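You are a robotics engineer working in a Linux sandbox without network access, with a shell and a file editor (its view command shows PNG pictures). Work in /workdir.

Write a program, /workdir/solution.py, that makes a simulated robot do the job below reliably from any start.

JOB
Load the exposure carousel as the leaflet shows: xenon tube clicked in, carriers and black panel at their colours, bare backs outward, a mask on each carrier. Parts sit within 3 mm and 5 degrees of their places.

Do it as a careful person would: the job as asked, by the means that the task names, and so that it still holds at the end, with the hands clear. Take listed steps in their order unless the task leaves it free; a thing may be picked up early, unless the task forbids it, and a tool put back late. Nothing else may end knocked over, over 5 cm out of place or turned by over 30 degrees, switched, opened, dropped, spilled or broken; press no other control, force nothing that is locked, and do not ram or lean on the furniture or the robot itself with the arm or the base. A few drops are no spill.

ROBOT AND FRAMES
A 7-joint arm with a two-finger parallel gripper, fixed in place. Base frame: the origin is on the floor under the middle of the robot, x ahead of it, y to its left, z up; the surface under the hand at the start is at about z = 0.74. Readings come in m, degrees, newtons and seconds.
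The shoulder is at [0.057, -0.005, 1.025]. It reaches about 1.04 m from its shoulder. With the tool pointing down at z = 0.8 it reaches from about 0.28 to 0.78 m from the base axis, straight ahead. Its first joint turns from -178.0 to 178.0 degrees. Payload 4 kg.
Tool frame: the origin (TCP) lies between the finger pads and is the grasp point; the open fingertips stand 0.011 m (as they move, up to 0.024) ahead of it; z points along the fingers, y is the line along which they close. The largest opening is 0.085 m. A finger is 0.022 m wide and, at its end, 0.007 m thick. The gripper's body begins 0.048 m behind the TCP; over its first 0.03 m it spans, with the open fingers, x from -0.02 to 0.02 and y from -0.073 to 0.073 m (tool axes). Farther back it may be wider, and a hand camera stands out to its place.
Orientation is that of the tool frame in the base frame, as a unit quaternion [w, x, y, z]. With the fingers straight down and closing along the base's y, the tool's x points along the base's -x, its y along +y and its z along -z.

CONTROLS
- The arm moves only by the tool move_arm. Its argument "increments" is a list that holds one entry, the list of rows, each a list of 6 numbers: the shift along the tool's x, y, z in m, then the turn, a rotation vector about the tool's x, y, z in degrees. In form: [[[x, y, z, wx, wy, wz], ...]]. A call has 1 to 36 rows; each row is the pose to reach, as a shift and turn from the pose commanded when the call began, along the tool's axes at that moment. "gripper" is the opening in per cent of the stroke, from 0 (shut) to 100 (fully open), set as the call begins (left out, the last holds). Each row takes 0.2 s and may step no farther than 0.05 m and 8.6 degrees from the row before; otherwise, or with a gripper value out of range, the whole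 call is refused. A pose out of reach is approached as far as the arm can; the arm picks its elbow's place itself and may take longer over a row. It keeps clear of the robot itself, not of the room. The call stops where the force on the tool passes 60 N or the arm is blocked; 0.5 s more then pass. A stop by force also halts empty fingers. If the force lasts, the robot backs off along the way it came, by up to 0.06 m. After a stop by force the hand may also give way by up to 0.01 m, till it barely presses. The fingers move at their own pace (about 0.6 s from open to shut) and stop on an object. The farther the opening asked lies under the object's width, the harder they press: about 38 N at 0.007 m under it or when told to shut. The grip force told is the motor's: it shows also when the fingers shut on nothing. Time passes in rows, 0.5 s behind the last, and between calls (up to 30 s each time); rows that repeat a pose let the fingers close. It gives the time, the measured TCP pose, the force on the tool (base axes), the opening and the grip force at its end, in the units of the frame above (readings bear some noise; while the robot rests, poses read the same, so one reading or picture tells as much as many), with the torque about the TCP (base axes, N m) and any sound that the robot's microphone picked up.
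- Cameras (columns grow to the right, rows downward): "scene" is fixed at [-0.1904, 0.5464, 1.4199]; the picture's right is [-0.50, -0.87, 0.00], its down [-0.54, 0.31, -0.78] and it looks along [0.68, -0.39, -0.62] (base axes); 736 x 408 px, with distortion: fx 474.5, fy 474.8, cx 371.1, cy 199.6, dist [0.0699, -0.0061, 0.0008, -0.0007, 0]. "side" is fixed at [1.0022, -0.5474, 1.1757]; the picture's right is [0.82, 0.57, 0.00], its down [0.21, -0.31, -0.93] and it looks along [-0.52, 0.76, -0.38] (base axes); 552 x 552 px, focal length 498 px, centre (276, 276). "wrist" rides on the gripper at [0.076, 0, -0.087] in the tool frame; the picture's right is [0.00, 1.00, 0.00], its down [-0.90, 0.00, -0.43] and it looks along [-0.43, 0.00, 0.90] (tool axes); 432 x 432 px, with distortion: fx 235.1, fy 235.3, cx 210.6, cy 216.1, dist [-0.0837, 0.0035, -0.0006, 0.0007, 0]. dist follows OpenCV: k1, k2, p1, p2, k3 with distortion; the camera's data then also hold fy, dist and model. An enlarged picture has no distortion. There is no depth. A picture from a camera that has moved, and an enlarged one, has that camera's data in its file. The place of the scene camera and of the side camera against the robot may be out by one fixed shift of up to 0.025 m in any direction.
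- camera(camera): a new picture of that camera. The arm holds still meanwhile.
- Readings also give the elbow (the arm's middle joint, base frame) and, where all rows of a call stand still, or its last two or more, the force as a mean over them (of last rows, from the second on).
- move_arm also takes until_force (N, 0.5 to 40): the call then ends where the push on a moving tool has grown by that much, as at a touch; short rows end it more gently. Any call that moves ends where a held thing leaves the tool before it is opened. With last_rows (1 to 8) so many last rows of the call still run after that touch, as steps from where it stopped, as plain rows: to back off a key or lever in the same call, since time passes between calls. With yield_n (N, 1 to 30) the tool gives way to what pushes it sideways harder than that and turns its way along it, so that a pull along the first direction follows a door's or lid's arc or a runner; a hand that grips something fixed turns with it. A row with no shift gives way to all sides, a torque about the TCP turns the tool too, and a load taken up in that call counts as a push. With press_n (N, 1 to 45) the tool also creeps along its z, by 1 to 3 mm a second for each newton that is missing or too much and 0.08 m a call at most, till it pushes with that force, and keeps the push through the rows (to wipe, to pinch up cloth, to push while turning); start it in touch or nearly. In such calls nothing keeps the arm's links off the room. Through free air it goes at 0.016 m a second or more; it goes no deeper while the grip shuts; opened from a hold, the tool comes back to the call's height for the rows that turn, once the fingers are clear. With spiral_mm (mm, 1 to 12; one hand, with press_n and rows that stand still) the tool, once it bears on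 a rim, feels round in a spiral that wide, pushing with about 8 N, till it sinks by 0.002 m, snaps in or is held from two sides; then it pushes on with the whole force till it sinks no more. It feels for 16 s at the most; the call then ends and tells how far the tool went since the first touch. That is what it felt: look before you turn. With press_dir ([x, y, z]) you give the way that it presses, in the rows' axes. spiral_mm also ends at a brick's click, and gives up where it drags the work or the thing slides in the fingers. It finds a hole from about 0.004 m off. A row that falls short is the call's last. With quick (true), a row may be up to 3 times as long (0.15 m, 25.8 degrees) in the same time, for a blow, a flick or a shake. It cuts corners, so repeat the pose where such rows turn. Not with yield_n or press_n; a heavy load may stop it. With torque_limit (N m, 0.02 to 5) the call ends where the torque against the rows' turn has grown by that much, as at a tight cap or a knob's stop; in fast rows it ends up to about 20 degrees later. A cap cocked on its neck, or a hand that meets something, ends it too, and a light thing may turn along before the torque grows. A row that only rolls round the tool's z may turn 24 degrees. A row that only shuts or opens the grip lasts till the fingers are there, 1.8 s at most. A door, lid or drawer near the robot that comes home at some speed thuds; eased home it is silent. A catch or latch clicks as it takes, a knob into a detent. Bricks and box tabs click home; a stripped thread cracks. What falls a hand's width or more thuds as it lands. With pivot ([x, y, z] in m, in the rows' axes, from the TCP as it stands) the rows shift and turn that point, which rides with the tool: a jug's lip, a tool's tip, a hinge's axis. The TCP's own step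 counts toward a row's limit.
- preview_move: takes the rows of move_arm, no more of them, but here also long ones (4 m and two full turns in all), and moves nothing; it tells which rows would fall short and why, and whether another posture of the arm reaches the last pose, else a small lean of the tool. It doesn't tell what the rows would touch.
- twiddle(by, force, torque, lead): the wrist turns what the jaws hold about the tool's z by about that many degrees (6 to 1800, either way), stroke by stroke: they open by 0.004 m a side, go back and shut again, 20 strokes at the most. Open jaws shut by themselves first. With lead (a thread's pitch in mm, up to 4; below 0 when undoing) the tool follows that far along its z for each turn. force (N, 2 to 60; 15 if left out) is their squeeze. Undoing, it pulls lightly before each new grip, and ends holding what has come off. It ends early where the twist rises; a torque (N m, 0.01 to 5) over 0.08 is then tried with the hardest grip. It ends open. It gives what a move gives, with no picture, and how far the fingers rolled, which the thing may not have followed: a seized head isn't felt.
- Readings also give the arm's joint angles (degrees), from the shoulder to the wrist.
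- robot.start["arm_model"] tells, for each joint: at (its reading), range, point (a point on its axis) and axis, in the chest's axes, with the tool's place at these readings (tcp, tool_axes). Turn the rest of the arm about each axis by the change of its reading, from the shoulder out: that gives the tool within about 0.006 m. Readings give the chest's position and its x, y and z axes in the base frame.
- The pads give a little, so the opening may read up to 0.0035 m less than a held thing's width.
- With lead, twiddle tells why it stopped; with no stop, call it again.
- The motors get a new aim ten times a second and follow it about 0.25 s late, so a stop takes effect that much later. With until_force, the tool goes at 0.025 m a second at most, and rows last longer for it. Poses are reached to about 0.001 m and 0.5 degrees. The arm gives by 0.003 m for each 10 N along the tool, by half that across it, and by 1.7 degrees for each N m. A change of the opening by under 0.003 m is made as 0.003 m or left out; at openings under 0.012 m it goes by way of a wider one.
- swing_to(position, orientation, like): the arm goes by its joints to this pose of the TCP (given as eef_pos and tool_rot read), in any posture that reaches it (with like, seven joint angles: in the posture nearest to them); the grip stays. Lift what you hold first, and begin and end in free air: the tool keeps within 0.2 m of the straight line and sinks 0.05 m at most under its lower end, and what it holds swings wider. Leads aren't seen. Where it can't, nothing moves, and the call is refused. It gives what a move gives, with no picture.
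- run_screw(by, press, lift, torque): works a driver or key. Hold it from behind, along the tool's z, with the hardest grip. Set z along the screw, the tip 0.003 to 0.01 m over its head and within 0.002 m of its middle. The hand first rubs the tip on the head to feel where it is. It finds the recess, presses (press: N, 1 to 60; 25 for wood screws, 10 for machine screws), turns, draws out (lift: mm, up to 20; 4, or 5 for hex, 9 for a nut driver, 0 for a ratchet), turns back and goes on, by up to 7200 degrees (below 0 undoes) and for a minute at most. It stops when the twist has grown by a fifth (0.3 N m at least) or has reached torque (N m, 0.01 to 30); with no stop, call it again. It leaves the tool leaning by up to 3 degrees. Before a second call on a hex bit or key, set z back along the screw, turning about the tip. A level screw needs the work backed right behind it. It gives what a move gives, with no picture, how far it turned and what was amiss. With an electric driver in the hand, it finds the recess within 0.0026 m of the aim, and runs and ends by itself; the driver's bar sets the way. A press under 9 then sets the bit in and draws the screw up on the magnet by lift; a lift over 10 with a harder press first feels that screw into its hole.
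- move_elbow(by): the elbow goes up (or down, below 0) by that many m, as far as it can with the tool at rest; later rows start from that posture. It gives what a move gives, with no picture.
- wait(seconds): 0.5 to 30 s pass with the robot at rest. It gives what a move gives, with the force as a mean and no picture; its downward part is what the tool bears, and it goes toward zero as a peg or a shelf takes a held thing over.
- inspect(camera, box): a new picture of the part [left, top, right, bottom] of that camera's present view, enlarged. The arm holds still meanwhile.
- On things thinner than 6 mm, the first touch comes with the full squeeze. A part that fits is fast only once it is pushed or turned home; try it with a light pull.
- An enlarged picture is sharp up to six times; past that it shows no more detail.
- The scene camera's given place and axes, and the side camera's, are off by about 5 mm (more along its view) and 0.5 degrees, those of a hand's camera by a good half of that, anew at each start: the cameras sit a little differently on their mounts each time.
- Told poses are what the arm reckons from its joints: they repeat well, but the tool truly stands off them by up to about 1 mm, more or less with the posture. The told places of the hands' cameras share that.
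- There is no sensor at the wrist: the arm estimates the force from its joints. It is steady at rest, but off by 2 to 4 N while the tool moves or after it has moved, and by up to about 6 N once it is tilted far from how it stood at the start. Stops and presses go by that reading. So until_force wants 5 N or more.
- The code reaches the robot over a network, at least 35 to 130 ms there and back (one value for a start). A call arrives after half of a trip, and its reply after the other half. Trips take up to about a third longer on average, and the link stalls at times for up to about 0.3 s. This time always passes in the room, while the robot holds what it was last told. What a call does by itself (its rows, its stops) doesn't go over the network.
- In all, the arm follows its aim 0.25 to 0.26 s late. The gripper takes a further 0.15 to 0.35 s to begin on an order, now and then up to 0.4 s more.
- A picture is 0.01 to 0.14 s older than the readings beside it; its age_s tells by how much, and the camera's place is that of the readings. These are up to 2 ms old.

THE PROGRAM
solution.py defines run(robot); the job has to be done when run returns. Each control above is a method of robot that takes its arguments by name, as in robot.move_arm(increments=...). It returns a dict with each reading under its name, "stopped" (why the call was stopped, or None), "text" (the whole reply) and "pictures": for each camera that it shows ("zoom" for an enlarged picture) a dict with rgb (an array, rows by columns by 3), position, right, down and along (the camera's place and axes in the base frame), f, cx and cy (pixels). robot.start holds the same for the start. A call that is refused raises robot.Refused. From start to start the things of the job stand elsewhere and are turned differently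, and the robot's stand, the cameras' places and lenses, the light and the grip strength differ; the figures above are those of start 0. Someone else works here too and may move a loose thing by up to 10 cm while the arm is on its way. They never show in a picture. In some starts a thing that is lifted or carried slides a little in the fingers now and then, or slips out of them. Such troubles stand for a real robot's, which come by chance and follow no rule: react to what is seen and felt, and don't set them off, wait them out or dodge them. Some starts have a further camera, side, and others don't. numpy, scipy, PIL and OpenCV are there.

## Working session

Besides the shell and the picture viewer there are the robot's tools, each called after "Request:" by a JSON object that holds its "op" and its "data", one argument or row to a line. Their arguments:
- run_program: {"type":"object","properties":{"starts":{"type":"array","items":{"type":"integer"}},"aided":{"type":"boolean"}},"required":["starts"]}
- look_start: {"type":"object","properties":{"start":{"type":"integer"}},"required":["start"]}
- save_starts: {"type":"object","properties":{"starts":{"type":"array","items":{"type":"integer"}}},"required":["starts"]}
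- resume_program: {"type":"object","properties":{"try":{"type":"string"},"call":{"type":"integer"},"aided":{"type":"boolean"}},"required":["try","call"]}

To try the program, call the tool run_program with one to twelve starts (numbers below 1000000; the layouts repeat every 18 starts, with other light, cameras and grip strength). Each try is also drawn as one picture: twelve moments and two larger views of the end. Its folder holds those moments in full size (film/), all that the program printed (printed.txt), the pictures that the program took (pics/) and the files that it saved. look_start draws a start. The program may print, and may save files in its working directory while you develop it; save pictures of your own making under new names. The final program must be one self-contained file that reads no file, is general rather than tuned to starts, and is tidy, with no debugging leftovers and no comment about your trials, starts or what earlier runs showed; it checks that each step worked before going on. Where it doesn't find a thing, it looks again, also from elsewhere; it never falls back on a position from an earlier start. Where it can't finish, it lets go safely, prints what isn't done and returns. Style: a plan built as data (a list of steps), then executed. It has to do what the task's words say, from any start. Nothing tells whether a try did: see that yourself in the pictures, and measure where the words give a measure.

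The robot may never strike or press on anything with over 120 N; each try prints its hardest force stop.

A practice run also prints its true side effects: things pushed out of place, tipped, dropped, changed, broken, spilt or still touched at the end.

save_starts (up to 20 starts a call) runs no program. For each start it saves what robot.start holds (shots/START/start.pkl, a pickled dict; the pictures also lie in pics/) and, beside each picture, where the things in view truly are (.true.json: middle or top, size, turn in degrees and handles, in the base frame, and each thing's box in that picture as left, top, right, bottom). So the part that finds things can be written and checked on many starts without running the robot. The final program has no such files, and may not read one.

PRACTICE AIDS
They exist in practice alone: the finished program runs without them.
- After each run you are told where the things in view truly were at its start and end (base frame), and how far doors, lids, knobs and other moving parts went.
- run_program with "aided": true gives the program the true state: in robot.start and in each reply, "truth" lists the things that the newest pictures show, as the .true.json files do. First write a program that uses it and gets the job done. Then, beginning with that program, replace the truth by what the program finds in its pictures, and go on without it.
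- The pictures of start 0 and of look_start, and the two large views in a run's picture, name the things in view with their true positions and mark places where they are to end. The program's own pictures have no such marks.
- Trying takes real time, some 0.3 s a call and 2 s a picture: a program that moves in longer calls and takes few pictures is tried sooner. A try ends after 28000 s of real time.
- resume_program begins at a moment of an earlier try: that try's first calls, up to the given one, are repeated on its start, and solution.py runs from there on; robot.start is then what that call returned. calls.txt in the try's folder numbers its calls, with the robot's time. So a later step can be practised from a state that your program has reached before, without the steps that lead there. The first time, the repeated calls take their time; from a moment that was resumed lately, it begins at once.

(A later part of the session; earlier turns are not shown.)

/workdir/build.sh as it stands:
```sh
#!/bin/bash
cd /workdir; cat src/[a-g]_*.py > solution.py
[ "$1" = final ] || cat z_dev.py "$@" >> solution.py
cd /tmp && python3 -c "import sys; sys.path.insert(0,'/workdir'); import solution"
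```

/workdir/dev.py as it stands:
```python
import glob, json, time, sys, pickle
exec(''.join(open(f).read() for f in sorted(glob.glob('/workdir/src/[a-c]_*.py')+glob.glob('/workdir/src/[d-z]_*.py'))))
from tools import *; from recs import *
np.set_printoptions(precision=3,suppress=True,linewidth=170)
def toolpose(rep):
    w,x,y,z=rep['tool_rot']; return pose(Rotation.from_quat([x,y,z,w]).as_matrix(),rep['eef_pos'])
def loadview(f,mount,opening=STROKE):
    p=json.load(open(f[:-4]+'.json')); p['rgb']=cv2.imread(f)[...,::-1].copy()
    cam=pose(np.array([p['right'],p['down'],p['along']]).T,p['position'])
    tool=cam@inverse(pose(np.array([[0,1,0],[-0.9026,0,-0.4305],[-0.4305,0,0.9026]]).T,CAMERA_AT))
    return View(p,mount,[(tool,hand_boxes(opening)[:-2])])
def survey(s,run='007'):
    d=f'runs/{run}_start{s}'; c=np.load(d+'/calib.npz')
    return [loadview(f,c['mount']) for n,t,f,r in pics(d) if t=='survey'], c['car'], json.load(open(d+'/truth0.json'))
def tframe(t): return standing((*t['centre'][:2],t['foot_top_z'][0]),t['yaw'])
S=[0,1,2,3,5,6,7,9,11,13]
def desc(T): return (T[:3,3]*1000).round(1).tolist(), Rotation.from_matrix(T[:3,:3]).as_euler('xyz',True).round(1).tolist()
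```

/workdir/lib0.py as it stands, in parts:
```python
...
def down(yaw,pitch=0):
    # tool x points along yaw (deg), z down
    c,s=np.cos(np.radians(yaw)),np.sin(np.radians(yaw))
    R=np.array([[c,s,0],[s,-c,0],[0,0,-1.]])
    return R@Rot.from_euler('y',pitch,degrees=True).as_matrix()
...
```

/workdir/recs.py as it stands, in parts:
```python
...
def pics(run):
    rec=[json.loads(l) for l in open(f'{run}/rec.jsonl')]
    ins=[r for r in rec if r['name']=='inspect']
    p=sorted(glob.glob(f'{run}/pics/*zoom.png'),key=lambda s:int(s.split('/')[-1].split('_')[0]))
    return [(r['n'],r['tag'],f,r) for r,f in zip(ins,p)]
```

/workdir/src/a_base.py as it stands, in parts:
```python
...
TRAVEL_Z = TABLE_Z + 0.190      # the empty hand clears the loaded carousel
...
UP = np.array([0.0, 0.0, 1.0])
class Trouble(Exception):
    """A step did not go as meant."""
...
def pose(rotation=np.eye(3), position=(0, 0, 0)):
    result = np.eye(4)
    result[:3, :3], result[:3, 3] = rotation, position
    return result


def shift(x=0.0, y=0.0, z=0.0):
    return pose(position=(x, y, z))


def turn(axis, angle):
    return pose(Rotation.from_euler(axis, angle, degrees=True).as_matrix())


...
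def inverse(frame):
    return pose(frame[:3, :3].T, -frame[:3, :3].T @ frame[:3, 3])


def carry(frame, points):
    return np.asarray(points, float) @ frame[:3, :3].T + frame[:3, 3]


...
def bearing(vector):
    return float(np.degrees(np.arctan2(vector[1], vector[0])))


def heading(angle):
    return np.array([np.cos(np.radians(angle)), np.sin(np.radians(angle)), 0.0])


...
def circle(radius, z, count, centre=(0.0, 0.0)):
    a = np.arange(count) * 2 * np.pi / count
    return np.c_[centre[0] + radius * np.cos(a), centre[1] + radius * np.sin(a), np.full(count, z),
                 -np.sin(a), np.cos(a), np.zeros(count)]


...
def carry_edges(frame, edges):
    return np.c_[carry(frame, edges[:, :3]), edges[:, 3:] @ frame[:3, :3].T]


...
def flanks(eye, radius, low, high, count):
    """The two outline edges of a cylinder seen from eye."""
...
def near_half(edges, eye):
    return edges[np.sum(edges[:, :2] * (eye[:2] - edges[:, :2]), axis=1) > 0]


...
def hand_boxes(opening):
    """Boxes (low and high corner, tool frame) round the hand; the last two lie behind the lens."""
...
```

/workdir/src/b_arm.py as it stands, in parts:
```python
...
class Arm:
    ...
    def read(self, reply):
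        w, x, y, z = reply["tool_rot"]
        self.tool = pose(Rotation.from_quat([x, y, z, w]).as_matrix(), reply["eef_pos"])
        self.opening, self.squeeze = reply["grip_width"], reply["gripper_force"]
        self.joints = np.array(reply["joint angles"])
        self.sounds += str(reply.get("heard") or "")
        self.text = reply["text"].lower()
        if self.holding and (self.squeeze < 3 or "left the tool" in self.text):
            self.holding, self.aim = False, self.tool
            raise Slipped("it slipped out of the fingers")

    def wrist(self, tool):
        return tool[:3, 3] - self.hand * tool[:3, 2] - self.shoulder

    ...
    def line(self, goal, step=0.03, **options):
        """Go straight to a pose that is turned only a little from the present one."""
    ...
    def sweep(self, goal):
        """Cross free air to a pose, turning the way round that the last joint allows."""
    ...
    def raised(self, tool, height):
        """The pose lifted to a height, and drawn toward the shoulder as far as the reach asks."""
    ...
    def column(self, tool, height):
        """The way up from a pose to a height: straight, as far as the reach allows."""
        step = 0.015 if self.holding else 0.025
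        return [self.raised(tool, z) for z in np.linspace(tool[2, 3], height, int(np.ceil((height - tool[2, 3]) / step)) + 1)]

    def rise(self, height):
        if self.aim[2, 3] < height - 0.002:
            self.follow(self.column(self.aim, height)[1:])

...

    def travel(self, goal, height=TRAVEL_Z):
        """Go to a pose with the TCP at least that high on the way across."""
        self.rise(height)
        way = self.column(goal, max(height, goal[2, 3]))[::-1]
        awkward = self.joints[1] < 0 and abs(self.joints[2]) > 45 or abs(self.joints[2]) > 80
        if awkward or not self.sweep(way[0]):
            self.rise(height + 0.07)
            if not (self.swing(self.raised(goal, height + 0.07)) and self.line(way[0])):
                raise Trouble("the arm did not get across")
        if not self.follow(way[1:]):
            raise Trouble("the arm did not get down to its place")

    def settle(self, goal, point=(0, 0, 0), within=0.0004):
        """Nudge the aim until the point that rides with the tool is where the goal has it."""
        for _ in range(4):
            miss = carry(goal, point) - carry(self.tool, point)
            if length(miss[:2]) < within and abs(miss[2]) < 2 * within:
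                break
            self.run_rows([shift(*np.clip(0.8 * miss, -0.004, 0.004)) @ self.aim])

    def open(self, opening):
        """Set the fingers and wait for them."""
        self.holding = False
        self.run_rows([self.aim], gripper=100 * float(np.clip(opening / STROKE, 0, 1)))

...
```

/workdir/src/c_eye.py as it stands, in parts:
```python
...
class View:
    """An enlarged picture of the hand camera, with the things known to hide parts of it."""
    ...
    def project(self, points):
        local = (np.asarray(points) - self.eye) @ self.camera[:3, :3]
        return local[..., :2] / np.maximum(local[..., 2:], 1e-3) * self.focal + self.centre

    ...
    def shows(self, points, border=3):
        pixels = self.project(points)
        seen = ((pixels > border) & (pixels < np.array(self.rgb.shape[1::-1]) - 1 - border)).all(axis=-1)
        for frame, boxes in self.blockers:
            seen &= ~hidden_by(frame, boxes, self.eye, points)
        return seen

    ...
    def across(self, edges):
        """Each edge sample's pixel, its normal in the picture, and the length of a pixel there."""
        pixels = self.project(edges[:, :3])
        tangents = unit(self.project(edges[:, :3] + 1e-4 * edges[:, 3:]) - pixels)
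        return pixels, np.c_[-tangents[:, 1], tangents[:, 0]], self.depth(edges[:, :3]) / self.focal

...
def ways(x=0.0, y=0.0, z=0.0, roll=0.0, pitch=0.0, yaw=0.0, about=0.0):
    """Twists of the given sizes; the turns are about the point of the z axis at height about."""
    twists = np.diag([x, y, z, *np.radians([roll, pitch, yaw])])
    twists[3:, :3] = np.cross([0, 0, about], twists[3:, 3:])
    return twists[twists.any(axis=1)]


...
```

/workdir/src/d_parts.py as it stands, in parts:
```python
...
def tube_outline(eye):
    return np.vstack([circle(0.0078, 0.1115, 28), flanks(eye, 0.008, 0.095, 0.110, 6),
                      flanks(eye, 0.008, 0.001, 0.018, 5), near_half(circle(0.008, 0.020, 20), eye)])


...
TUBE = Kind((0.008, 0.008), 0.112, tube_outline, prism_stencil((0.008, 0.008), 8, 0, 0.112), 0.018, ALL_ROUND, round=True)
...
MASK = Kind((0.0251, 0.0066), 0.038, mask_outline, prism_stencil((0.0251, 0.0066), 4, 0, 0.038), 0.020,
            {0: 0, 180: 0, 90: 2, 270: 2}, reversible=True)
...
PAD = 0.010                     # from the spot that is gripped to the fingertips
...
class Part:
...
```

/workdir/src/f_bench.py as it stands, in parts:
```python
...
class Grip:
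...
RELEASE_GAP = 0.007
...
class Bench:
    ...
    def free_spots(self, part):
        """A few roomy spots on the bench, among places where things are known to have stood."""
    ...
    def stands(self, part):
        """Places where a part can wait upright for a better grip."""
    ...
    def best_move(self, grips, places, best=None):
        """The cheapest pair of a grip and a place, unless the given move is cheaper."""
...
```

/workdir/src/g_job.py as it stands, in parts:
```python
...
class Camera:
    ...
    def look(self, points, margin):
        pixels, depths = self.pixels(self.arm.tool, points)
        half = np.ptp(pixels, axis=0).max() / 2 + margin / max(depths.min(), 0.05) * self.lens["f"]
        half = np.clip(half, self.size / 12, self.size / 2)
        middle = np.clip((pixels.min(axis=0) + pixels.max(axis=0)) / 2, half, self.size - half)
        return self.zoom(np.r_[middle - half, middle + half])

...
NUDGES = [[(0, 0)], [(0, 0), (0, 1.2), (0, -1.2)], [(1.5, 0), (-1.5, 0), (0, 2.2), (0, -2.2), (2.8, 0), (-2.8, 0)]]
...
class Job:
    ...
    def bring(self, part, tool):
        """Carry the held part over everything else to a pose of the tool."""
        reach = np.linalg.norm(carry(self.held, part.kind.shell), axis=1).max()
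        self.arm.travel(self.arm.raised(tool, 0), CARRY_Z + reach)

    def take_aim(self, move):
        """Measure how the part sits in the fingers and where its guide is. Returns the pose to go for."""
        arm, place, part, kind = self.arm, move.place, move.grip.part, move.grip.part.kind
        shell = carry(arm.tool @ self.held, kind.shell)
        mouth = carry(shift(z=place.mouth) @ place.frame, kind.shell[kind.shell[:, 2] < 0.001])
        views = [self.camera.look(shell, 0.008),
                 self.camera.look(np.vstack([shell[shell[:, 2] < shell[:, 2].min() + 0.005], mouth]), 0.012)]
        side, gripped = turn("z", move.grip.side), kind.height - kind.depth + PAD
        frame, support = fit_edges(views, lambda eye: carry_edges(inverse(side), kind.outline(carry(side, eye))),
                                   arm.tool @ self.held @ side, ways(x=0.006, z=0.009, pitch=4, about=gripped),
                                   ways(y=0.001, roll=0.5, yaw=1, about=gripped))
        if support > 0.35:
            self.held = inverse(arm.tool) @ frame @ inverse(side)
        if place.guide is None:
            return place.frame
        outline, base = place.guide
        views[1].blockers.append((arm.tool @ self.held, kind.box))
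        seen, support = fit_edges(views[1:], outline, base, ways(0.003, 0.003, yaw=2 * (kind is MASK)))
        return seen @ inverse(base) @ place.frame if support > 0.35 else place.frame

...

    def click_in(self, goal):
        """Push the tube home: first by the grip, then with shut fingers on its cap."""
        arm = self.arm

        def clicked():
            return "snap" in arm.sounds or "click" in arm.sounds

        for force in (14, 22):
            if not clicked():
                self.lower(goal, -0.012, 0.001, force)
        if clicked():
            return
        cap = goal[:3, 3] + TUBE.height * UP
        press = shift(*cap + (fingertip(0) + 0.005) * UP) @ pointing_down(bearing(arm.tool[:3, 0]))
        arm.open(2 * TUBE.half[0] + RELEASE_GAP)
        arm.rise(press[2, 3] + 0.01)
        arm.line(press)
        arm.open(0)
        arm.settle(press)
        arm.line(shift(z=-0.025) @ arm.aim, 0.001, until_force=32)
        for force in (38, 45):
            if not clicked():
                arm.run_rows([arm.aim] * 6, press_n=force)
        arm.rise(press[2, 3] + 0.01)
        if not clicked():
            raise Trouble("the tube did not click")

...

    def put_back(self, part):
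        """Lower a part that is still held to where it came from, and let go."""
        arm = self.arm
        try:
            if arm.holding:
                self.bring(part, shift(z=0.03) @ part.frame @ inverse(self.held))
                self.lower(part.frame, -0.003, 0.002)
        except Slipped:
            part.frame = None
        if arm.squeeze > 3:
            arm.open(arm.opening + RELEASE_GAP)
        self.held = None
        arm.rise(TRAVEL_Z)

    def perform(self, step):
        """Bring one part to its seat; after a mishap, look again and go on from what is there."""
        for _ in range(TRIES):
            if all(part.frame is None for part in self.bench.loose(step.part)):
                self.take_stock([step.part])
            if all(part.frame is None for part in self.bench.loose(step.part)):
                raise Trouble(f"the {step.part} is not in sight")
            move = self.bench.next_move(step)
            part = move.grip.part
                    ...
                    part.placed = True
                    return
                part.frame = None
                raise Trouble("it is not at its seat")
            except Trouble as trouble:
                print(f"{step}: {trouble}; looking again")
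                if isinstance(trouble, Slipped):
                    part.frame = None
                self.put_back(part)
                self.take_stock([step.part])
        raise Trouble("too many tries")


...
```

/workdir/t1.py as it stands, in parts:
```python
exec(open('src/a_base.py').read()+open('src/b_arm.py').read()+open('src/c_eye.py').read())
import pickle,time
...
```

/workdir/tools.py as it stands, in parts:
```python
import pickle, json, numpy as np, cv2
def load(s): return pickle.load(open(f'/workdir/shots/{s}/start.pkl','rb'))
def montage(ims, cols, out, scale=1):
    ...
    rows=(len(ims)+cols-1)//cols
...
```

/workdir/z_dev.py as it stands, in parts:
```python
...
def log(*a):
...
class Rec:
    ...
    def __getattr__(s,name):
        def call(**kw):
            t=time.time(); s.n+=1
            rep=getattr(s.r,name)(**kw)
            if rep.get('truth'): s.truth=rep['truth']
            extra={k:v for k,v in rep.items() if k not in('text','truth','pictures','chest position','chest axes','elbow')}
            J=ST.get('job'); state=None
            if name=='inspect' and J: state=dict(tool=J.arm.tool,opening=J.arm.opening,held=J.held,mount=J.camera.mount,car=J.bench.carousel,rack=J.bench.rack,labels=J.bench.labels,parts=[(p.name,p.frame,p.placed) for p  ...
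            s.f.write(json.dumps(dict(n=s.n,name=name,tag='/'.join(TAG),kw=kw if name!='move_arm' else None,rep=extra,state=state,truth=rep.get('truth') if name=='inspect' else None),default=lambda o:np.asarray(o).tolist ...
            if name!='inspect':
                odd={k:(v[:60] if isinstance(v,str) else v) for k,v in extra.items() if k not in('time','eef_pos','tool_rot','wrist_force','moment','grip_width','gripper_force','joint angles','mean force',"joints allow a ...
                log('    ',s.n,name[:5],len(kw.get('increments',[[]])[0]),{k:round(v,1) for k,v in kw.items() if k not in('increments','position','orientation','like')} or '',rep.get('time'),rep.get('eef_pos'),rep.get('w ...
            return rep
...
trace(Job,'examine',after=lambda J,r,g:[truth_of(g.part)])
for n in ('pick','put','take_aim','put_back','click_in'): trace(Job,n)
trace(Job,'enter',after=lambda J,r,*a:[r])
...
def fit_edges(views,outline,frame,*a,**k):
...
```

```bash
cd /workdir; tail -n 8 runs/008_start0/log.txt | cut -c1-330; echo; sed -n '/perform/,$p' runs/008_start1/log.txt | head -n 62 | cut -c1-260
```

```text
     23 move_ 11  34.8 [0.6299, 0.1965, 0.9326] [-1.1, -0.2, -1.8] 0.0851 0.0 [-6, 63, -75, 58, 60, 92, 94] 
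     24 wait 0 {'seconds': 0.5} 35.9 [0.6299, 0.1965, 0.9329] [-1.3, -0.6, -1.9] 0.0851 0.1 [-6, 63, -75, 58, 60, 92, 94] 
     26 move_ 3  37.2 [0.5952, 0.2835, 0.963] [-0.4, -0.6, 0.9] 0.0851 0.1 [5, 61, -75, 54, 58, 96, 87] 
     27 wait 0 {'seconds': 0.5} 38.3 [0.5951, 0.284, 0.9627] [-0.2, -0.3, 1.1] 0.0851 0.1 [5, 61, -75, 54, 58, 96, 87] 
measure_carousel 28 -> True ([582.7, 229.9, 750.0], [0.0, 0.0, -70.8]) ([0.5, -1.6, -2.2], [-0.5, -0.2, -0.1]) cpu 0.9
     29 move_ 4  40.4 [0.5954, 0.2842, 1.0402] [0.4, 0.6, -1.4] 0.0851 0.1 [10, 57, -73, 40, 56, 105, 94] 
     30 move_ 20  45.1 [0.2028, 0.3163, 1.1287] [0.0, 0.5, 0.1] 0.0851 0.0 [-55, 19, -137, 107, 21, 63, -21] 
!! 32 take_stock the arm did not get across

perform 45 ===== tube to the centre
next_move 45 -> cost 0.0+0.0 side 120 slant 0/0 open 0.032 rel 0.0 final from [326.7, 414.0, 750.0] cpu 0.4
     46 move_ 1 {'gripper': 100.0} 63.7 [0.5026, -0.0661, 1.1288] [-3.4, -0.4, -2.1] 0.085 0.0 [-18, 1, -9, 96, 0, 58, 0] 
     47 move_ 20  68.3 [0.3325, 0.3483, 0.9393] [-1.1, 2.0, -3.9] 0.085 0.0 [26, 29, -38, 96, 19, 61, 20] 
     48 move_ 1  69.1 [0.331, 0.3599, 0.9299] [-3.4, 3.1, -3.1] 0.085 0.1 [28, 31, -38, 95, 21, 62, 22] 
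  fit 49 examine 0.74 [-1.1, -0.2, -0.1] [0.0, 0.0, 0.0]
     50 move_ 2  70.2 [0.3259, 0.414, 0.929] [-0.7, 0.9, -2.5] 0.085 0.1 [35, 36, -36, 86, 22, 66, 18] 
     51 move_ 2  71.2 [0.3258, 0.4135, 0.9045] [-1.1, 2.2, -1.9] 0.085 0.1 [36, 37, -36, 89, 24, 62, 17] 
  fit 52 examine 0.75 [0.1, -0.4, 0.0] [0.0, 0.0, 0.0]
examine 52 -> TRUE-EST [1.5, 0.2, 0.1] yaw -26.0/-25.7 tilt 0 cpu 0.2
     53 move_ 1 {'gripper': 37.6} 72.8 [0.3256, 0.4136, 0.9041] [-1.8, 1.1, -2.4] 0.0316 0.1 [36, 37, -36, 89, 24, 62, 17] 
     54 move_ 1  73.6 [0.3256, 0.413, 0.8899] [-1.8, 1.4, -1.0] 0.0316 0.0 [36, 38, -35, 90, 24, 59, 17] 
     55 move_ 1  74.4 [0.3258, 0.4137, 0.8914] [-2.3, 2.3, -2.5] 0.0316 0.1 [36, 38, -35, 90, 24, 60, 17] 
     56 move_ 1  75.2 [0.3256, 0.4142, 0.8901] [-1.6, 2.7, -2.3] 0.0316 0.2 [36, 38, -35, 90, 24, 60, 17] 
     57 move_ 1  75.9 [0.3256, 0.4142, 0.8902] [-1.5, 2.7, -2.2] 0.0316 0.1 [36, 38, -35, 90, 24, 60, 17] 
     58 move_ 1  76.7 [0.3248, 0.4134, 0.8902] [-1.2, 2.3, -2.8] 0.0316 0.0 [36, 38, -35, 90, 24, 59, 17] 
     59 move_ 5 {'until_force': 8} 78.3 [0.3256, 0.4135, 0.8684] [-2.1, 3.8, -1.5] 0.0316 0.1 [36, 40, -34, 91, 25, 56, 16] 
     60 move_ 1 {'gripper': 9.4} 80.2 [0.3255, 0.4136, 0.8684] [-2.2, 3.3, -1.4] 0.016 21.4 [36, 40, -34, 91, 25, 56, 16] 
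     61 move_ 2  81.1 [0.3255, 0.4136, 0.8683] [-2.1, 3.4, -1.4] 0.016 21.1 [36, 40, -34, 91, 25, 56, 16] 
     62 move_ 11  83.9 [0.3253, 0.4132, 1.0191] [-0.7, 2.4, -2.9] 0.016 21.8 [35, 31, -38, 76, 18, 79, 22] 
     63 move_ 20  88.6 [0.5372, 0.3385, 1.0185] [-1.1, 2.4, -2.1] 0.016 21.0 [36, 40, 1, 53, -1, 87, -98] 
     64 move_ 1  89.4 [0.5474, 0.3357, 1.0189] [-2.3, 0.3, -3.7] 0.016 21.2 [36, 41, 3, 51, -2, 88, -104] 
     65 move_ 8  91.6 [0.5475, 0.3354, 0.9071] [-2.4, 0.6, -2.3] 0.016 21.4 [36, 45, 3, 66, -2, 70, -104] 
  fit 67 take_aim 0.67 [-8.4, -0.1, -4.6] [-0.0, 2.6, 0.0]
  fit 67 take_aim 0.87 [0.1, 0.1, 0.0] [0.0, 0.0, 0.0]
     68 move_ 1  92.8 [0.5482, 0.3322, 0.8958] [-0.4, -0.5, -4.6] 0.016 21.1 [37, 46, 4, 66, 0, 69, -105] 
     69 move_ 1  93.8 [0.5481, 0.3326, 0.89] [-0.6, 0.5, -4.3] 0.016 21.1 [38, 46, 4, 66, 0, 69, -105] 
     70 move_ 1  94.5 [0.5479, 0.3335, 0.8906] [-0.7, 0.0, -5.1] 0.016 21.2 [38, 46, 4, 66, 0, 69, -105] 
     71 move_ 7 {'until_force': 7} 96.5 [0.5483, 0.3338, 0.8819] [-1.2, 2.3, 0.7] 0.016 21.9 [38, 46, 4, 66, 0, 68, -105] 
lower 71 -> 0.0086 cpu 0.0
enter 71 -> True cpu 0.0
     72 move_ 4 {'until_force': 7} 97.9 [0.5486, 0.334, 0.8819] [-0.5, 2.2, -2.4] 0.016 21.3 [38, 47, 4, 66, 0, 68, -105] {'stopped': 'stopped in row 4: the force on the tool changed by as much a'}
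lower 72 -> 0.0086 cpu 0.0
     73 move_ 4 {'until_force': 14} 99.5 [0.5487, 0.3341, 0.8819] [-0.8, 2.9, -0.4] 0.016 21.3 [38, 46, 5, 67, 0, 67, -105] {'stopped': 'stopped in row 4: the force on the tool changed by as much a'}
lower 73 -> 0.0086 cpu 0.0
!! 73 tube>centre/put it sticks on the way down
     74 move_ 10  102.1 [0.5491, 0.3329, 1.0235] [-2.4, 1.7, -3.5] 0.016 21.1 [38, 42, 5, 49, -1, 90, -104] 
     75 move_ 20  106.8 [0.3379, 0.4135, 1.0251] [-3.1, 2.9, -5.4] 0.0156 21.5 [34, 30, -35, 76, 15, 77, 18] 
     76 move_ 1  107.5 [0.3261, 0.4156, 1.0258] [-2.4, 2.7, -2.3] 0.0156 22.0 [34, 30, -37, 77, 16, 77, 24] 
     77 move_ 9  109.9 [0.3251, 0.4162, 0.9047] [-1.6, 0.4, -0.2] 0.0156 21.2 [35, 36, -34, 90, 20, 58, 20] 
     78 move_ 17 {'until_force': 7} 112.9 [0.3253, 0.4162, 0.8883] [-0.7, 3.2, 0.0] 0.0156 21.4 [36, 37, -33, 92, 21, 56, 20] {'stopped': 'stopped in row 12: the force on the tool changed by as much '}
lower 78 -> 0.0151 cpu 0.0
     79 move_ 1 {'gripper': 26.6} 114.1 [0.3245, 0.4157, 0.8883] [-1.0, 3.8, -0.9] 0.0226 0.1 [36, 37, -33, 92, 21, 56, 20] 
     80 move_ 2  115.1 [0.3245, 0.415, 0.9306] [-2.6, 2.0, -3.1] 0.0226 0.2 [35, 34, -34, 88, 19, 62, 21] 
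     81 move_ 5  116.7 [0.3248, 0.4145, 1.0397] [-2.3, 2.2, -3.4] 0.0226 0.0 [35, 28, -36, 76, 15, 79, 25] 
     82 move_ 12  119.7 [0.1393, 0.3373, 1.1281] [-2.2, 4.0, -2.9] 0.0226 0.2 [25, -17, -34, 107, -18, 63, 21] 
     84 move_ 5  121.4 [0.26, 0.4214, 1.1285] [-4.6, 2.5, -3.5] 0.0226 0.0 [23, 6, -46, 93, 6, 58, -5] 
     86 move_ 5  123.1 [0.2581, 0.2585, 1.1279] [-0.6, 2.9, -1.9] 0.0226 0.1 [14, -19, -24, 110, -15, 63, 18] 
     88 move_ 5  125.0 [0.4198, 0.2959, 1.1283] [-2.7, 2.8, -3.7] 0.0226 0.0 [10, 4, -31, 93, 3, 58, -2] 
     90 move_ 5  126.7 [0.3509, 0.1448, 1.127] [-2.7, 1.5, -2.6] 0.0226 0.1 [0, -18, -16, 110, -11, 62, 13] 
     92 move_ 5  128.5 [0.5304, 0.1205, 1.1279] [-1.3, 0.8, -4.4] 0.0226 0.0 [-2, 6, -18, 90, 3, 59, -2] 
     94 move_ 5  130.4 [0.3849, 0.0184, 1.127] [-0.7, 1.3, -3.6] 0.0226 0.1 [-9, -16, -7, 110, -5, 62, 7] 
     96 move_ 4  132.6 [0.5003, -0.0674, 1.1267] [-3.1, 1.1, -2.5] 0.0226 0.1 [-13, 0, -4, 97, -1, 58, 1] 
take_stock 97 -> [] [] cpu 1.4
next_move 97 -> cost 0.0+0.0 side 120 slant 0/0 open 0.032 rel 0.0 final from [325.5, 413.8, 749.9] cpu 0.4
     98 move_ 1 {'gripper': 100.0} 136.5 [0.5002, -0.0675, 1.1267] [-3.1, 1.0, -2.5] 0.085 0.1 [-13, 0, -4, 97, -1, 58, 1] 
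     99 move_ 20  141.2 [0.3313, 0.347, 0.939] [-1.6, 2.2, -1.6] 0.085 0.0 [28, 27, -34, 97, 16, 59, 22] 
     100 move_ 1  142.0 [0.3291, 0.3607, 0.9302] [-3.1, 2.3, -3.8] 0.085 0.2 [30, 30, -34, 95, 19, 60, 24] 
  fit 101 examine 0.33 [-0.6, 0.9, 0.0] [0.0, 0.0, 0.0]
     102 move_ 2  143.2 [0.3256, 0.4148, 0.9296] [-1.8, 1.6, -1.5] 0.085 0.0 [37, 35, -33, 87, 20, 64, 20] 
     103 move_ 2  144.3 [0.325, 0.4148, 0.904] [-1.1, 1.2, 0.0] 0.085 0.0 [38, 36, -32, 89, 21, 60, 19] 
  fit 104 examine 0.24 [0.0, -0.0, -0.0] [0.0, 0.0, 0.0]
```

```bash
cd /workdir && tail -n 5 runs/008_start0/calls.txt | cut -c1-600; grep -n "fit .* take_aim" runs/008_start[123]/log.txt; cat > show.py <<'E'
from dev import *
def stateview(f,r):
    st=r['state']; p=json.load(open(f[:-4]+'.json')); p['rgb']=cv2.imread(f)[...,::-1].copy()
    tool=np.array(st['tool'])
    return View(p,np.array(st['mount']),[(tool,hand_boxes(st['opening'])[:-2])]), st
def draw(im,v,outline,frame,col):
    e=outline(carry(inverse(frame),v.eye)); P=carry(frame,e[:,:3]); ok=v.shows(P)
    for q,o in zip(v.project(P),ok):
        if o: cv2.circle(im,(int(q[0]*16),int(q[1]*16)),20,col,-1,cv2.LINE_AA,4)
def byn(run): return {n:(t,f,r) for n,t,f,r in pics(run)}
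E
cat > t12.py <<'E'
from show import *
ims=[]
for s in (1,2):
  for n,t,f,r in pics(f'runs/008_start{s}'):
    if t.endswith('take_aim') and len(ims)<2*s:
        v,st=stateview(f,r); im=cv2.imread(f); fr=np.array(st['tool'])@np.array(st['held'])
        draw(im,v,TUBE.outline,fr,(0,0,255)); ims.append(im); print(n,im.shape,desc(fr),[(t['centre'],t['tilt']) for t in r['truth'] if 'xenon' in t['name']])
montage(ims,2,'m1.png')
E
python3 t12.py
```

```text
27 38.3 s wait
28 38.5 s inspect
29 40.4 s move_arm
30 45.1 s move_arm
31 45.2 s inspect
runs/008_start1/log.txt:54:  fit 67 take_aim 0.67 [-8.4, -0.1, -4.6] [-0.0, 2.6, 0.0]
runs/008_start1/log.txt:55:  fit 67 take_aim 0.87 [0.1, 0.1, 0.0] [0.0, 0.0, 0.0]
runs/008_start2/log.txt:48:  fit 61 take_aim 0.73 [-4.1, 0.3, -3.6] [0.1, 0.2, -0.0]
runs/008_start2/log.txt:49:  fit 61 take_aim 0.8 [-0.3, -0.2, 0.0] [0.0, 0.0, 0.0]
runs/008_start3/log.txt:57:  fit 78 take_aim 0.68 [-3.4, 0.2, -3.5] [0.2, 0.3, 0.0]
runs/008_start3/log.txt:58:  fit 78 take_aim 0.89 [0.0, 0.1, 0.0] [0.0, 0.0, 0.0]
66 (432, 432, 3) ([547.6, 335.6, 788.7], [-0.1, 0.0, 169.4]) [([0.548, 0.335, 0.845], 0)]
67 (432, 432, 3) ([547.6, 335.6, 788.7], [-0.1, 0.0, 169.4]) [([0.548, 0.335, 0.845], 0)]
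60 (432, 432, 3) ([478.0, 407.5, 788.3], [-0.0, 0.1, -139.0]) [([0.478, 0.407, 0.845], 0)]
61 (432, 432, 3) ([478.0, 407.5, 788.3], [-0.0, 0.1, -139.0]) [([0.478, 0.407, 0.845], 0)]
```

View /workdir/m1.png

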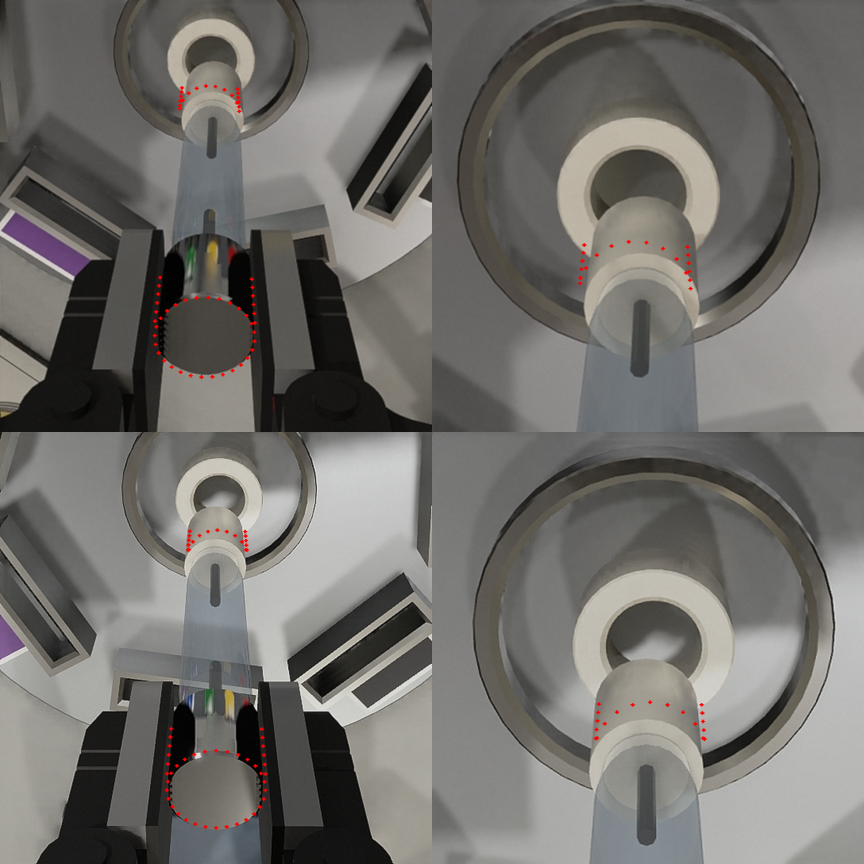

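```bash
cd /workdir && cat > t12.py <<'E'
from show import *
ims=[]
for s in (1,2,3):
  for n,t,f,r in [p for p in pics(f'runs/008_start{s}') if p[1].endswith('take_aim')][1:2]:
        v,st=stateview(f,r); im=cv2.imread(f); fr=np.array(st['tool'])@np.array(st['held'])
        for z,c in ((0,(0,0,255)),(0.014,(0,255,0)),(0.03,(255,0,0))):
            draw(im,v,lambda e:circle(0.008,z,24),fr,c)
        ims.append(cv2.resize(im[150:400,110:310],None,fx=2,fy=2,interpolation=cv2.INTER_CUBIC))
montage(ims,3,'m1.png')
E
python3 t12.py; python3 - <<'E'
import json
T=json.load(open('/workdir/runs/008_start1/truth0.json'))
for t in T:
    if 'xenon' in t['name'] or 'carousel' in t['name'] or 'rack' in t['name']: print(t)
E
```

```text
{'name': 'xenon tube', 'centre': [0.327, 0.414, 0.806], 'size': [0.016, 0.016, 0.112], 'yaw': -26.0, 'tilt': 0, 'foot_top_z': [0.75, 0.862]}
```

View /workdir/m1.png

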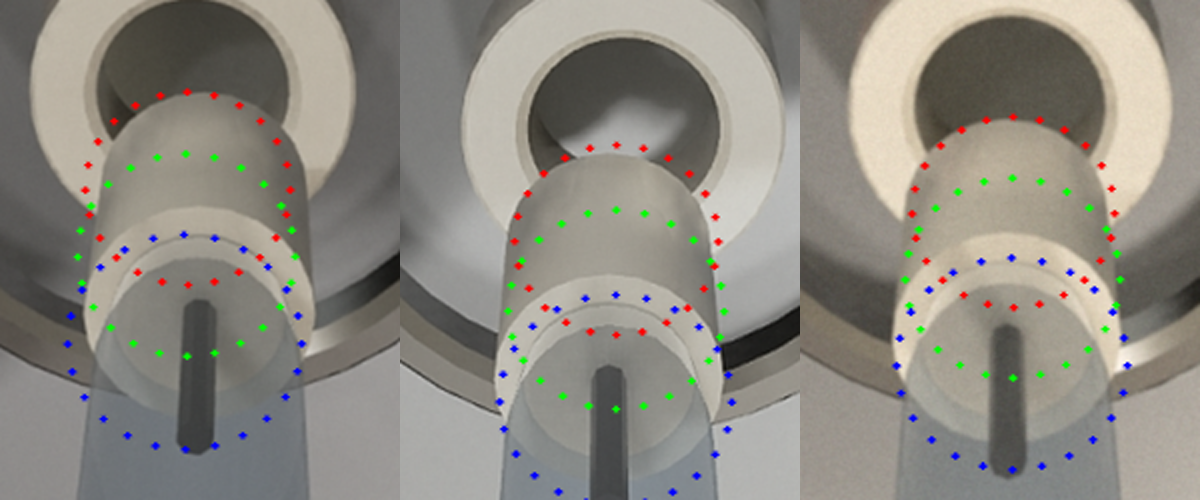

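```bash
cd /workdir && cat > t12.py <<'E'
from show import *
ims=[]
for s in (1,2,3):
  for n,t,f,r in [p for p in pics(f'runs/008_start{s}') if p[1].endswith('take_aim')][0:1]:
        v,st=stateview(f,r); im=cv2.imread(f); fr=np.array(st['tool'])@np.array(st['held'])
        for z,c in ((0.112,(0,0,255)),(0.094,(0,255,0)),(0.025,(255,0,0))):
            draw(im,v,lambda e:circle(0.008,z,24),fr,c)
        ims.append(cv2.resize(im[40:400,110:310],None,fx=2,fy=2,interpolation=cv2.INTER_CUBIC))
montage(ims,3,'m1.png')
E
python3 t12.py; python3 -c "
from tools import *
s=load(0); print(s['arm_model']['range'])"; grep -n "elbow" runs/00*/log.txt | head -3; grep -c . runs/008_start1/rec.jsonl
```

```text
[[-175.0, 175.0], [-126.0, 126.0], [-175.0, 175.0], [2.0, 145.0], [-175.0, 175.0], [-117.0, 117.0], [-175.0, 175.0]]
170
```

View /workdir/m1.png

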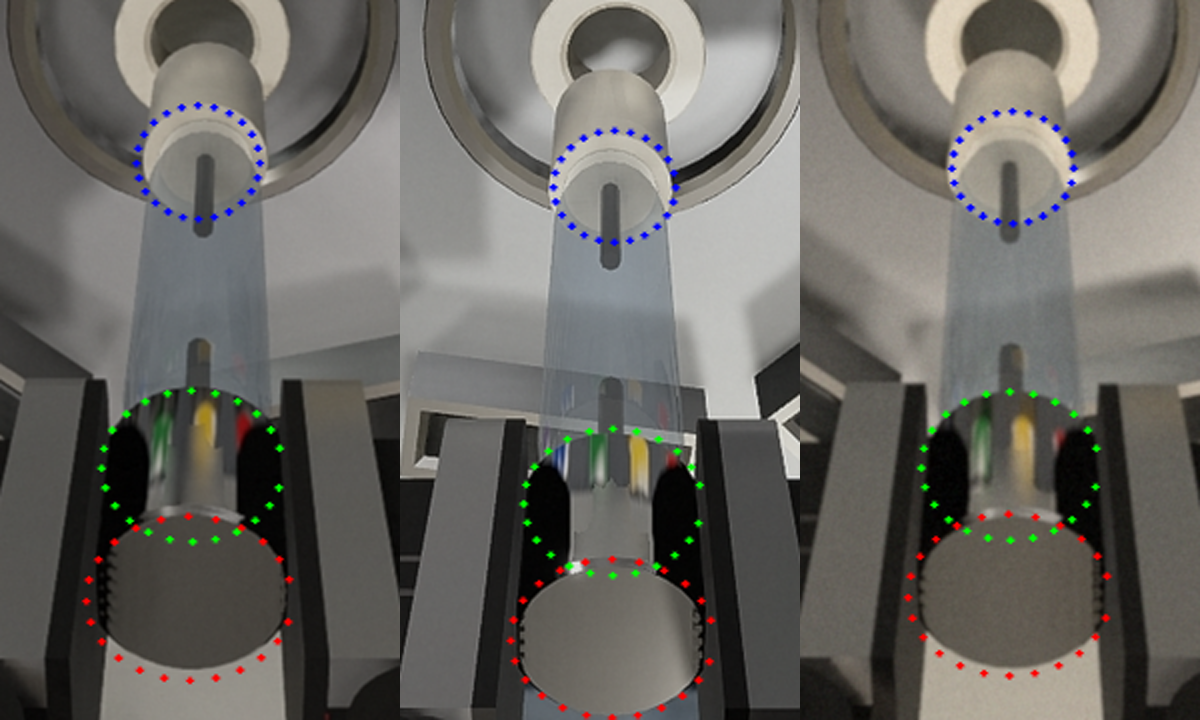

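```bash
cd /workdir && python3 - <<'E'
def sub(p,a,b):
    s=open(p).read(); assert s.count(a)==1,(p,a,s.count(a)); open(p,'w').write(s.replace(a,b))
sub('src/d_parts.py','''    return np.vstack([circle(0.0078, 0.1115, 28), flanks(eye, 0.008, 0.095, 0.110, 6),
                      flanks(eye, 0.008, 0.001, 0.018, 5), near_half(circle(0.008, 0.020, 20), eye)])''',
'''    return np.vstack([circle(0.0075, 0.112, 28), flanks(eye, 0.008, 0.095, 0.110, 6), flanks(eye, 0.008, 0.001, 0.024, 5),
                      *[near_half(circle(0.0079, z, 20), eye) for z in (0.0, 0.025, 0.094)]])''')
sub('src/b_arm.py','''        self.joints = np.array(reply["joint angles"])
''','''        self.joints, self.elbow = np.array(reply["joint angles"]), np.array(reply["elbow"])
''')
sub('src/b_arm.py','''    def travel(self, goal, height=TRAVEL_Z):
        """Go to a pose with the TCP at least that high on the way across."""
        self.rise(height)
        way = self.column(goal, max(height, goal[2, 3]))[::-1]
        awkward = self.joints[1] < 0 and abs(self.joints[2]) > 45 or abs(self.joints[2]) > 80
        if awkward or not self.sweep(way[0]):
''','''    def lift_elbow(self):
        """Bring the elbow back over the line from the shoulder to the wrist, if it has drifted aside."""
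        if abs((self.elbow - self.shoulder) @ heading(bearing(self.wrist(self.tool)) + 90)) > 0.08:
            try:
                self.read(self.robot.move_elbow(by=0.2))
            except self.robot.Refused:
                pass

    def travel(self, goal, height=TRAVEL_Z):
        """Go to a pose with the TCP at least that high on the way across."""
        self.rise(height)
        if not self.holding:
            self.lift_elbow()
        way = self.column(goal, max(height, goal[2, 3]))[::-1]
        if not self.sweep(way[0]):
''')
s=open('src/g_job.py').read()
a=s.index('    def take_aim(self, move):'); b=s.index('    def click_in(self, goal):')
s=s[:a]+'''    def measure_hold(self, grip, views):
        """Find how the part sits in the fingers, taking it to have slid no more than the views call for."""
        kind, side = grip.part.kind, turn("z", grip.side)
        gripped, start = kind.height - kind.depth + PAD, self.arm.tool @ self.held @ side
        fits = [fit_edges(views, lambda eye: carry_edges(inverse(side), kind.outline(carry(side, eye))), start,
                          ways(x=x, z=z, pitch=pitch, about=gripped),
                          ways(y=0.001, z=0.0005 * (not z), roll=0.5, pitch=0.5 * (not pitch), yaw=1, about=gripped))
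                for x, z, pitch in ((0.0015, 0, 0), (0.0015, 0.01, 0), (0.006, 0.01, 5))]
        frame, support = fits[np.argmax([support - 0.06 * i for i, (_, support) in enumerate(fits)])]
        if support > 0.35:
            self.held = inverse(self.arm.tool) @ frame @ inverse(side)

    def take_aim(self, move):
        """Look at the held part and at its guide. Returns the pose to go for."""
        arm, place, kind = self.arm, move.place, move.grip.part.kind
        shell = carry(arm.tool @ self.held, kind.shell)
        mouth = carry(shift(z=place.mouth) @ place.frame, kind.shell[kind.shell[:, 2] < 0.001])
        views = [self.camera.look(shell, 0.008),
                 self.camera.look(np.vstack([shell[shell[:, 2] < shell[:, 2].min() + 0.005], mouth]), 0.012)]
        self.measure_hold(move.grip, views)
        if place.guide is None:
            return place.frame
        outline, base = place.guide
        views[1].blockers.append((arm.tool @ self.held, kind.box))
        seen, support = fit_edges(views[1:], outline, base, ways(0.003, 0.003, yaw=2 * (kind is MASK)))
        return seen @ inverse(base) @ place.frame if support > 0.35 else place.frame

    def lower(self, goal, height, step, force=7):
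        """Lower the held part to that height over goal, or until it touches. Returns the height it got to."""
        arm = self.arm
        arm.line(shift(z=height + goal[2, 3] - (arm.aim @ self.held)[2, 3]) @ arm.aim, step, until_force=force)
        return (arm.tool @ self.held)[2, 3] - goal[2, 3]

    def enter(self, goal, move):
        """Try to get the part into its guide and down. If it does not go, draw it out again."""
        arm, mouth = self.arm, move.place.mouth
        entry = shift(z=mouth + 0.004) @ goal @ inverse(self.held)
        arm.line(shift(z=0.005) @ entry)
        arm.line(entry)
        arm.settle(entry, self.held[:3, 3])
        height = self.lower(goal, max(mouth - 0.016, -0.003), 0.002)
        for force in (7, 14):
            if move.release + 0.004 < height < mouth - 0.006:
                height = self.lower(goal, move.release or -0.003, 0.003, force)
        if height < move.release + 0.004 or not move.place.guide:
            return True
        arm.line(entry, 0.01)
        return False

    def put(self, move):
        """Carry the held part to its place, set it in and let go."""
        arm, place, part = self.arm, move.place, move.grip.part
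        watch = shift(z=place.mouth + 0.025) @ place.frame @ inverse(self.held)
        if part.kind is MASK and place.final:
            watch = shift(*-0.05 * heading(bearing(watch[:3, 0]))) @ watch
        self.bring(part, watch)
        for nudges in NUDGES:
            goal = self.take_aim(move)
            if any(self.enter(goal @ shift(x / 1000, y / 1000), move) for x, y in nudges):
                break
            arm.line(arm.raised(watch, 0))
        else:
            raise Trouble("it does not go into its guide")
        if part.kind is TUBE and place.final:
            self.click_in(goal)
        arm.open(move.grip.width + RELEASE_GAP)
        part.frame, self.held = goal, None
        arm.rise(TRAVEL_Z)

'''+s[b:]
a=s.index('    def put_back(self, part):'); b=s.index('    def perform(self, step):')
s=s[:a]+'''    def put_back(self, grip):
        """Empty the hand: a part that is still held goes to a stand, or else is lowered until it touches."""
        arm, part = self.arm, grip.part
        try:
            move = arm.holding and self.bench.best_move([grip], self.bench.stands(part))
            if move:
                self.put(move)
        except Trouble:
            part.frame = None
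        try:
            if arm.holding:
                part.frame = None
                self.bring(part, shift(*self.bench.free_spots(part)[0] + 0.15 * UP) @ pose(arm.tool[:3, :3]))
                arm.line(shift(z=-0.16) @ arm.aim, 0.004, until_force=7)
        except Slipped:
            pass
        if arm.squeeze > 3:
            arm.open(arm.opening + RELEASE_GAP)
        self.held = None
        arm.rise(TRAVEL_Z)

'''+s[b:]
s=s.replace('self.put_back(part)','self.put_back(move.grip)')
open('src/g_job.py','w').write(s)
sub('z_dev.py','''            rep=getattr(s.r,name)(**kw)
''','''            try: rep=getattr(s.r,name)(**kw)
            except s.Refused as e: log('REFUSED',s.n,name,str(e)[:400]); s.n-=1; raise
            if name=='move_elbow' and not ST.get('el'): ST['el']=1; log('ELBOW',rep['text'][:300])
''')
sub('z_dev.py',"('pick','put','take_aim','put_back','click_in')","('pick','put','take_aim','put_back','click_in','measure_hold')")
E
cat > t13.py <<'E'
from show import *
class R: pass
r=R(); r.start=load(0); J=Job(r)
for s in (1,2,3):
    P=[p for p in pics(f'runs/008_start{s}') if p[1].endswith('take_aim')][:2]
    V=[stateview(f,r)[0] for n,t,f,r in P]; st=P[0][3]['state']; J.arm.tool=np.array(st['tool']); J.held=h=np.array(st['held'])
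    side=bearing(inverse(h)[:3,0])
    _f=fit_edges
    def fe(v,o,fr,*a):
        f,su=_f(v,o,fr,*a); print('   ',round(su,2),desc(inverse(fr)@f)); return f,su
    import dev; dev.fit_edges=fe
    J.measure_hold(Grip(Part('tube'),None,None,side,0,0),V); dev.fit_edges=_f
    print(s,desc(inverse(h)@J.held))
E
python3 t13.py; ./build.sh
```

```text
    0.76 ([0.0, -1.1, -0.1], [-0.5, 0.3, -0.0])
    0.76 ([-0.1, -1.2, -0.7], [-0.5, 0.1, -0.0])
    0.54 ([-5.8, -0.4, -2.6], [-0.2, 2.2, -0.0])
1 ([1.0, 0.6, -0.1], [0.0, -0.6, -0.0])
    0.76 ([-0.5, 0.7, -0.1], [0.4, 0.1, 0.0])
    0.76 ([-0.7, 0.7, -0.5], [0.3, 0.0, 0.0])
    0.76 ([-0.7, 0.7, -0.6], [0.3, -0.0, -0.0])
2 ([-0.7, -0.5, -0.1], [-0.1, 0.4, -0.0])
    0.71 ([-0.0, 0.6, -0.1], [0.4, 0.1, 0.0])
    0.72 ([-0.2, 0.6, -0.6], [0.4, 0.0, 0.0])
    0.73 ([-0.2, 0.6, -0.4], [0.4, 0.1, 0.0])
3 ([-0.0, 0.6, -0.1], [0.4, 0.1, 0.0])
```

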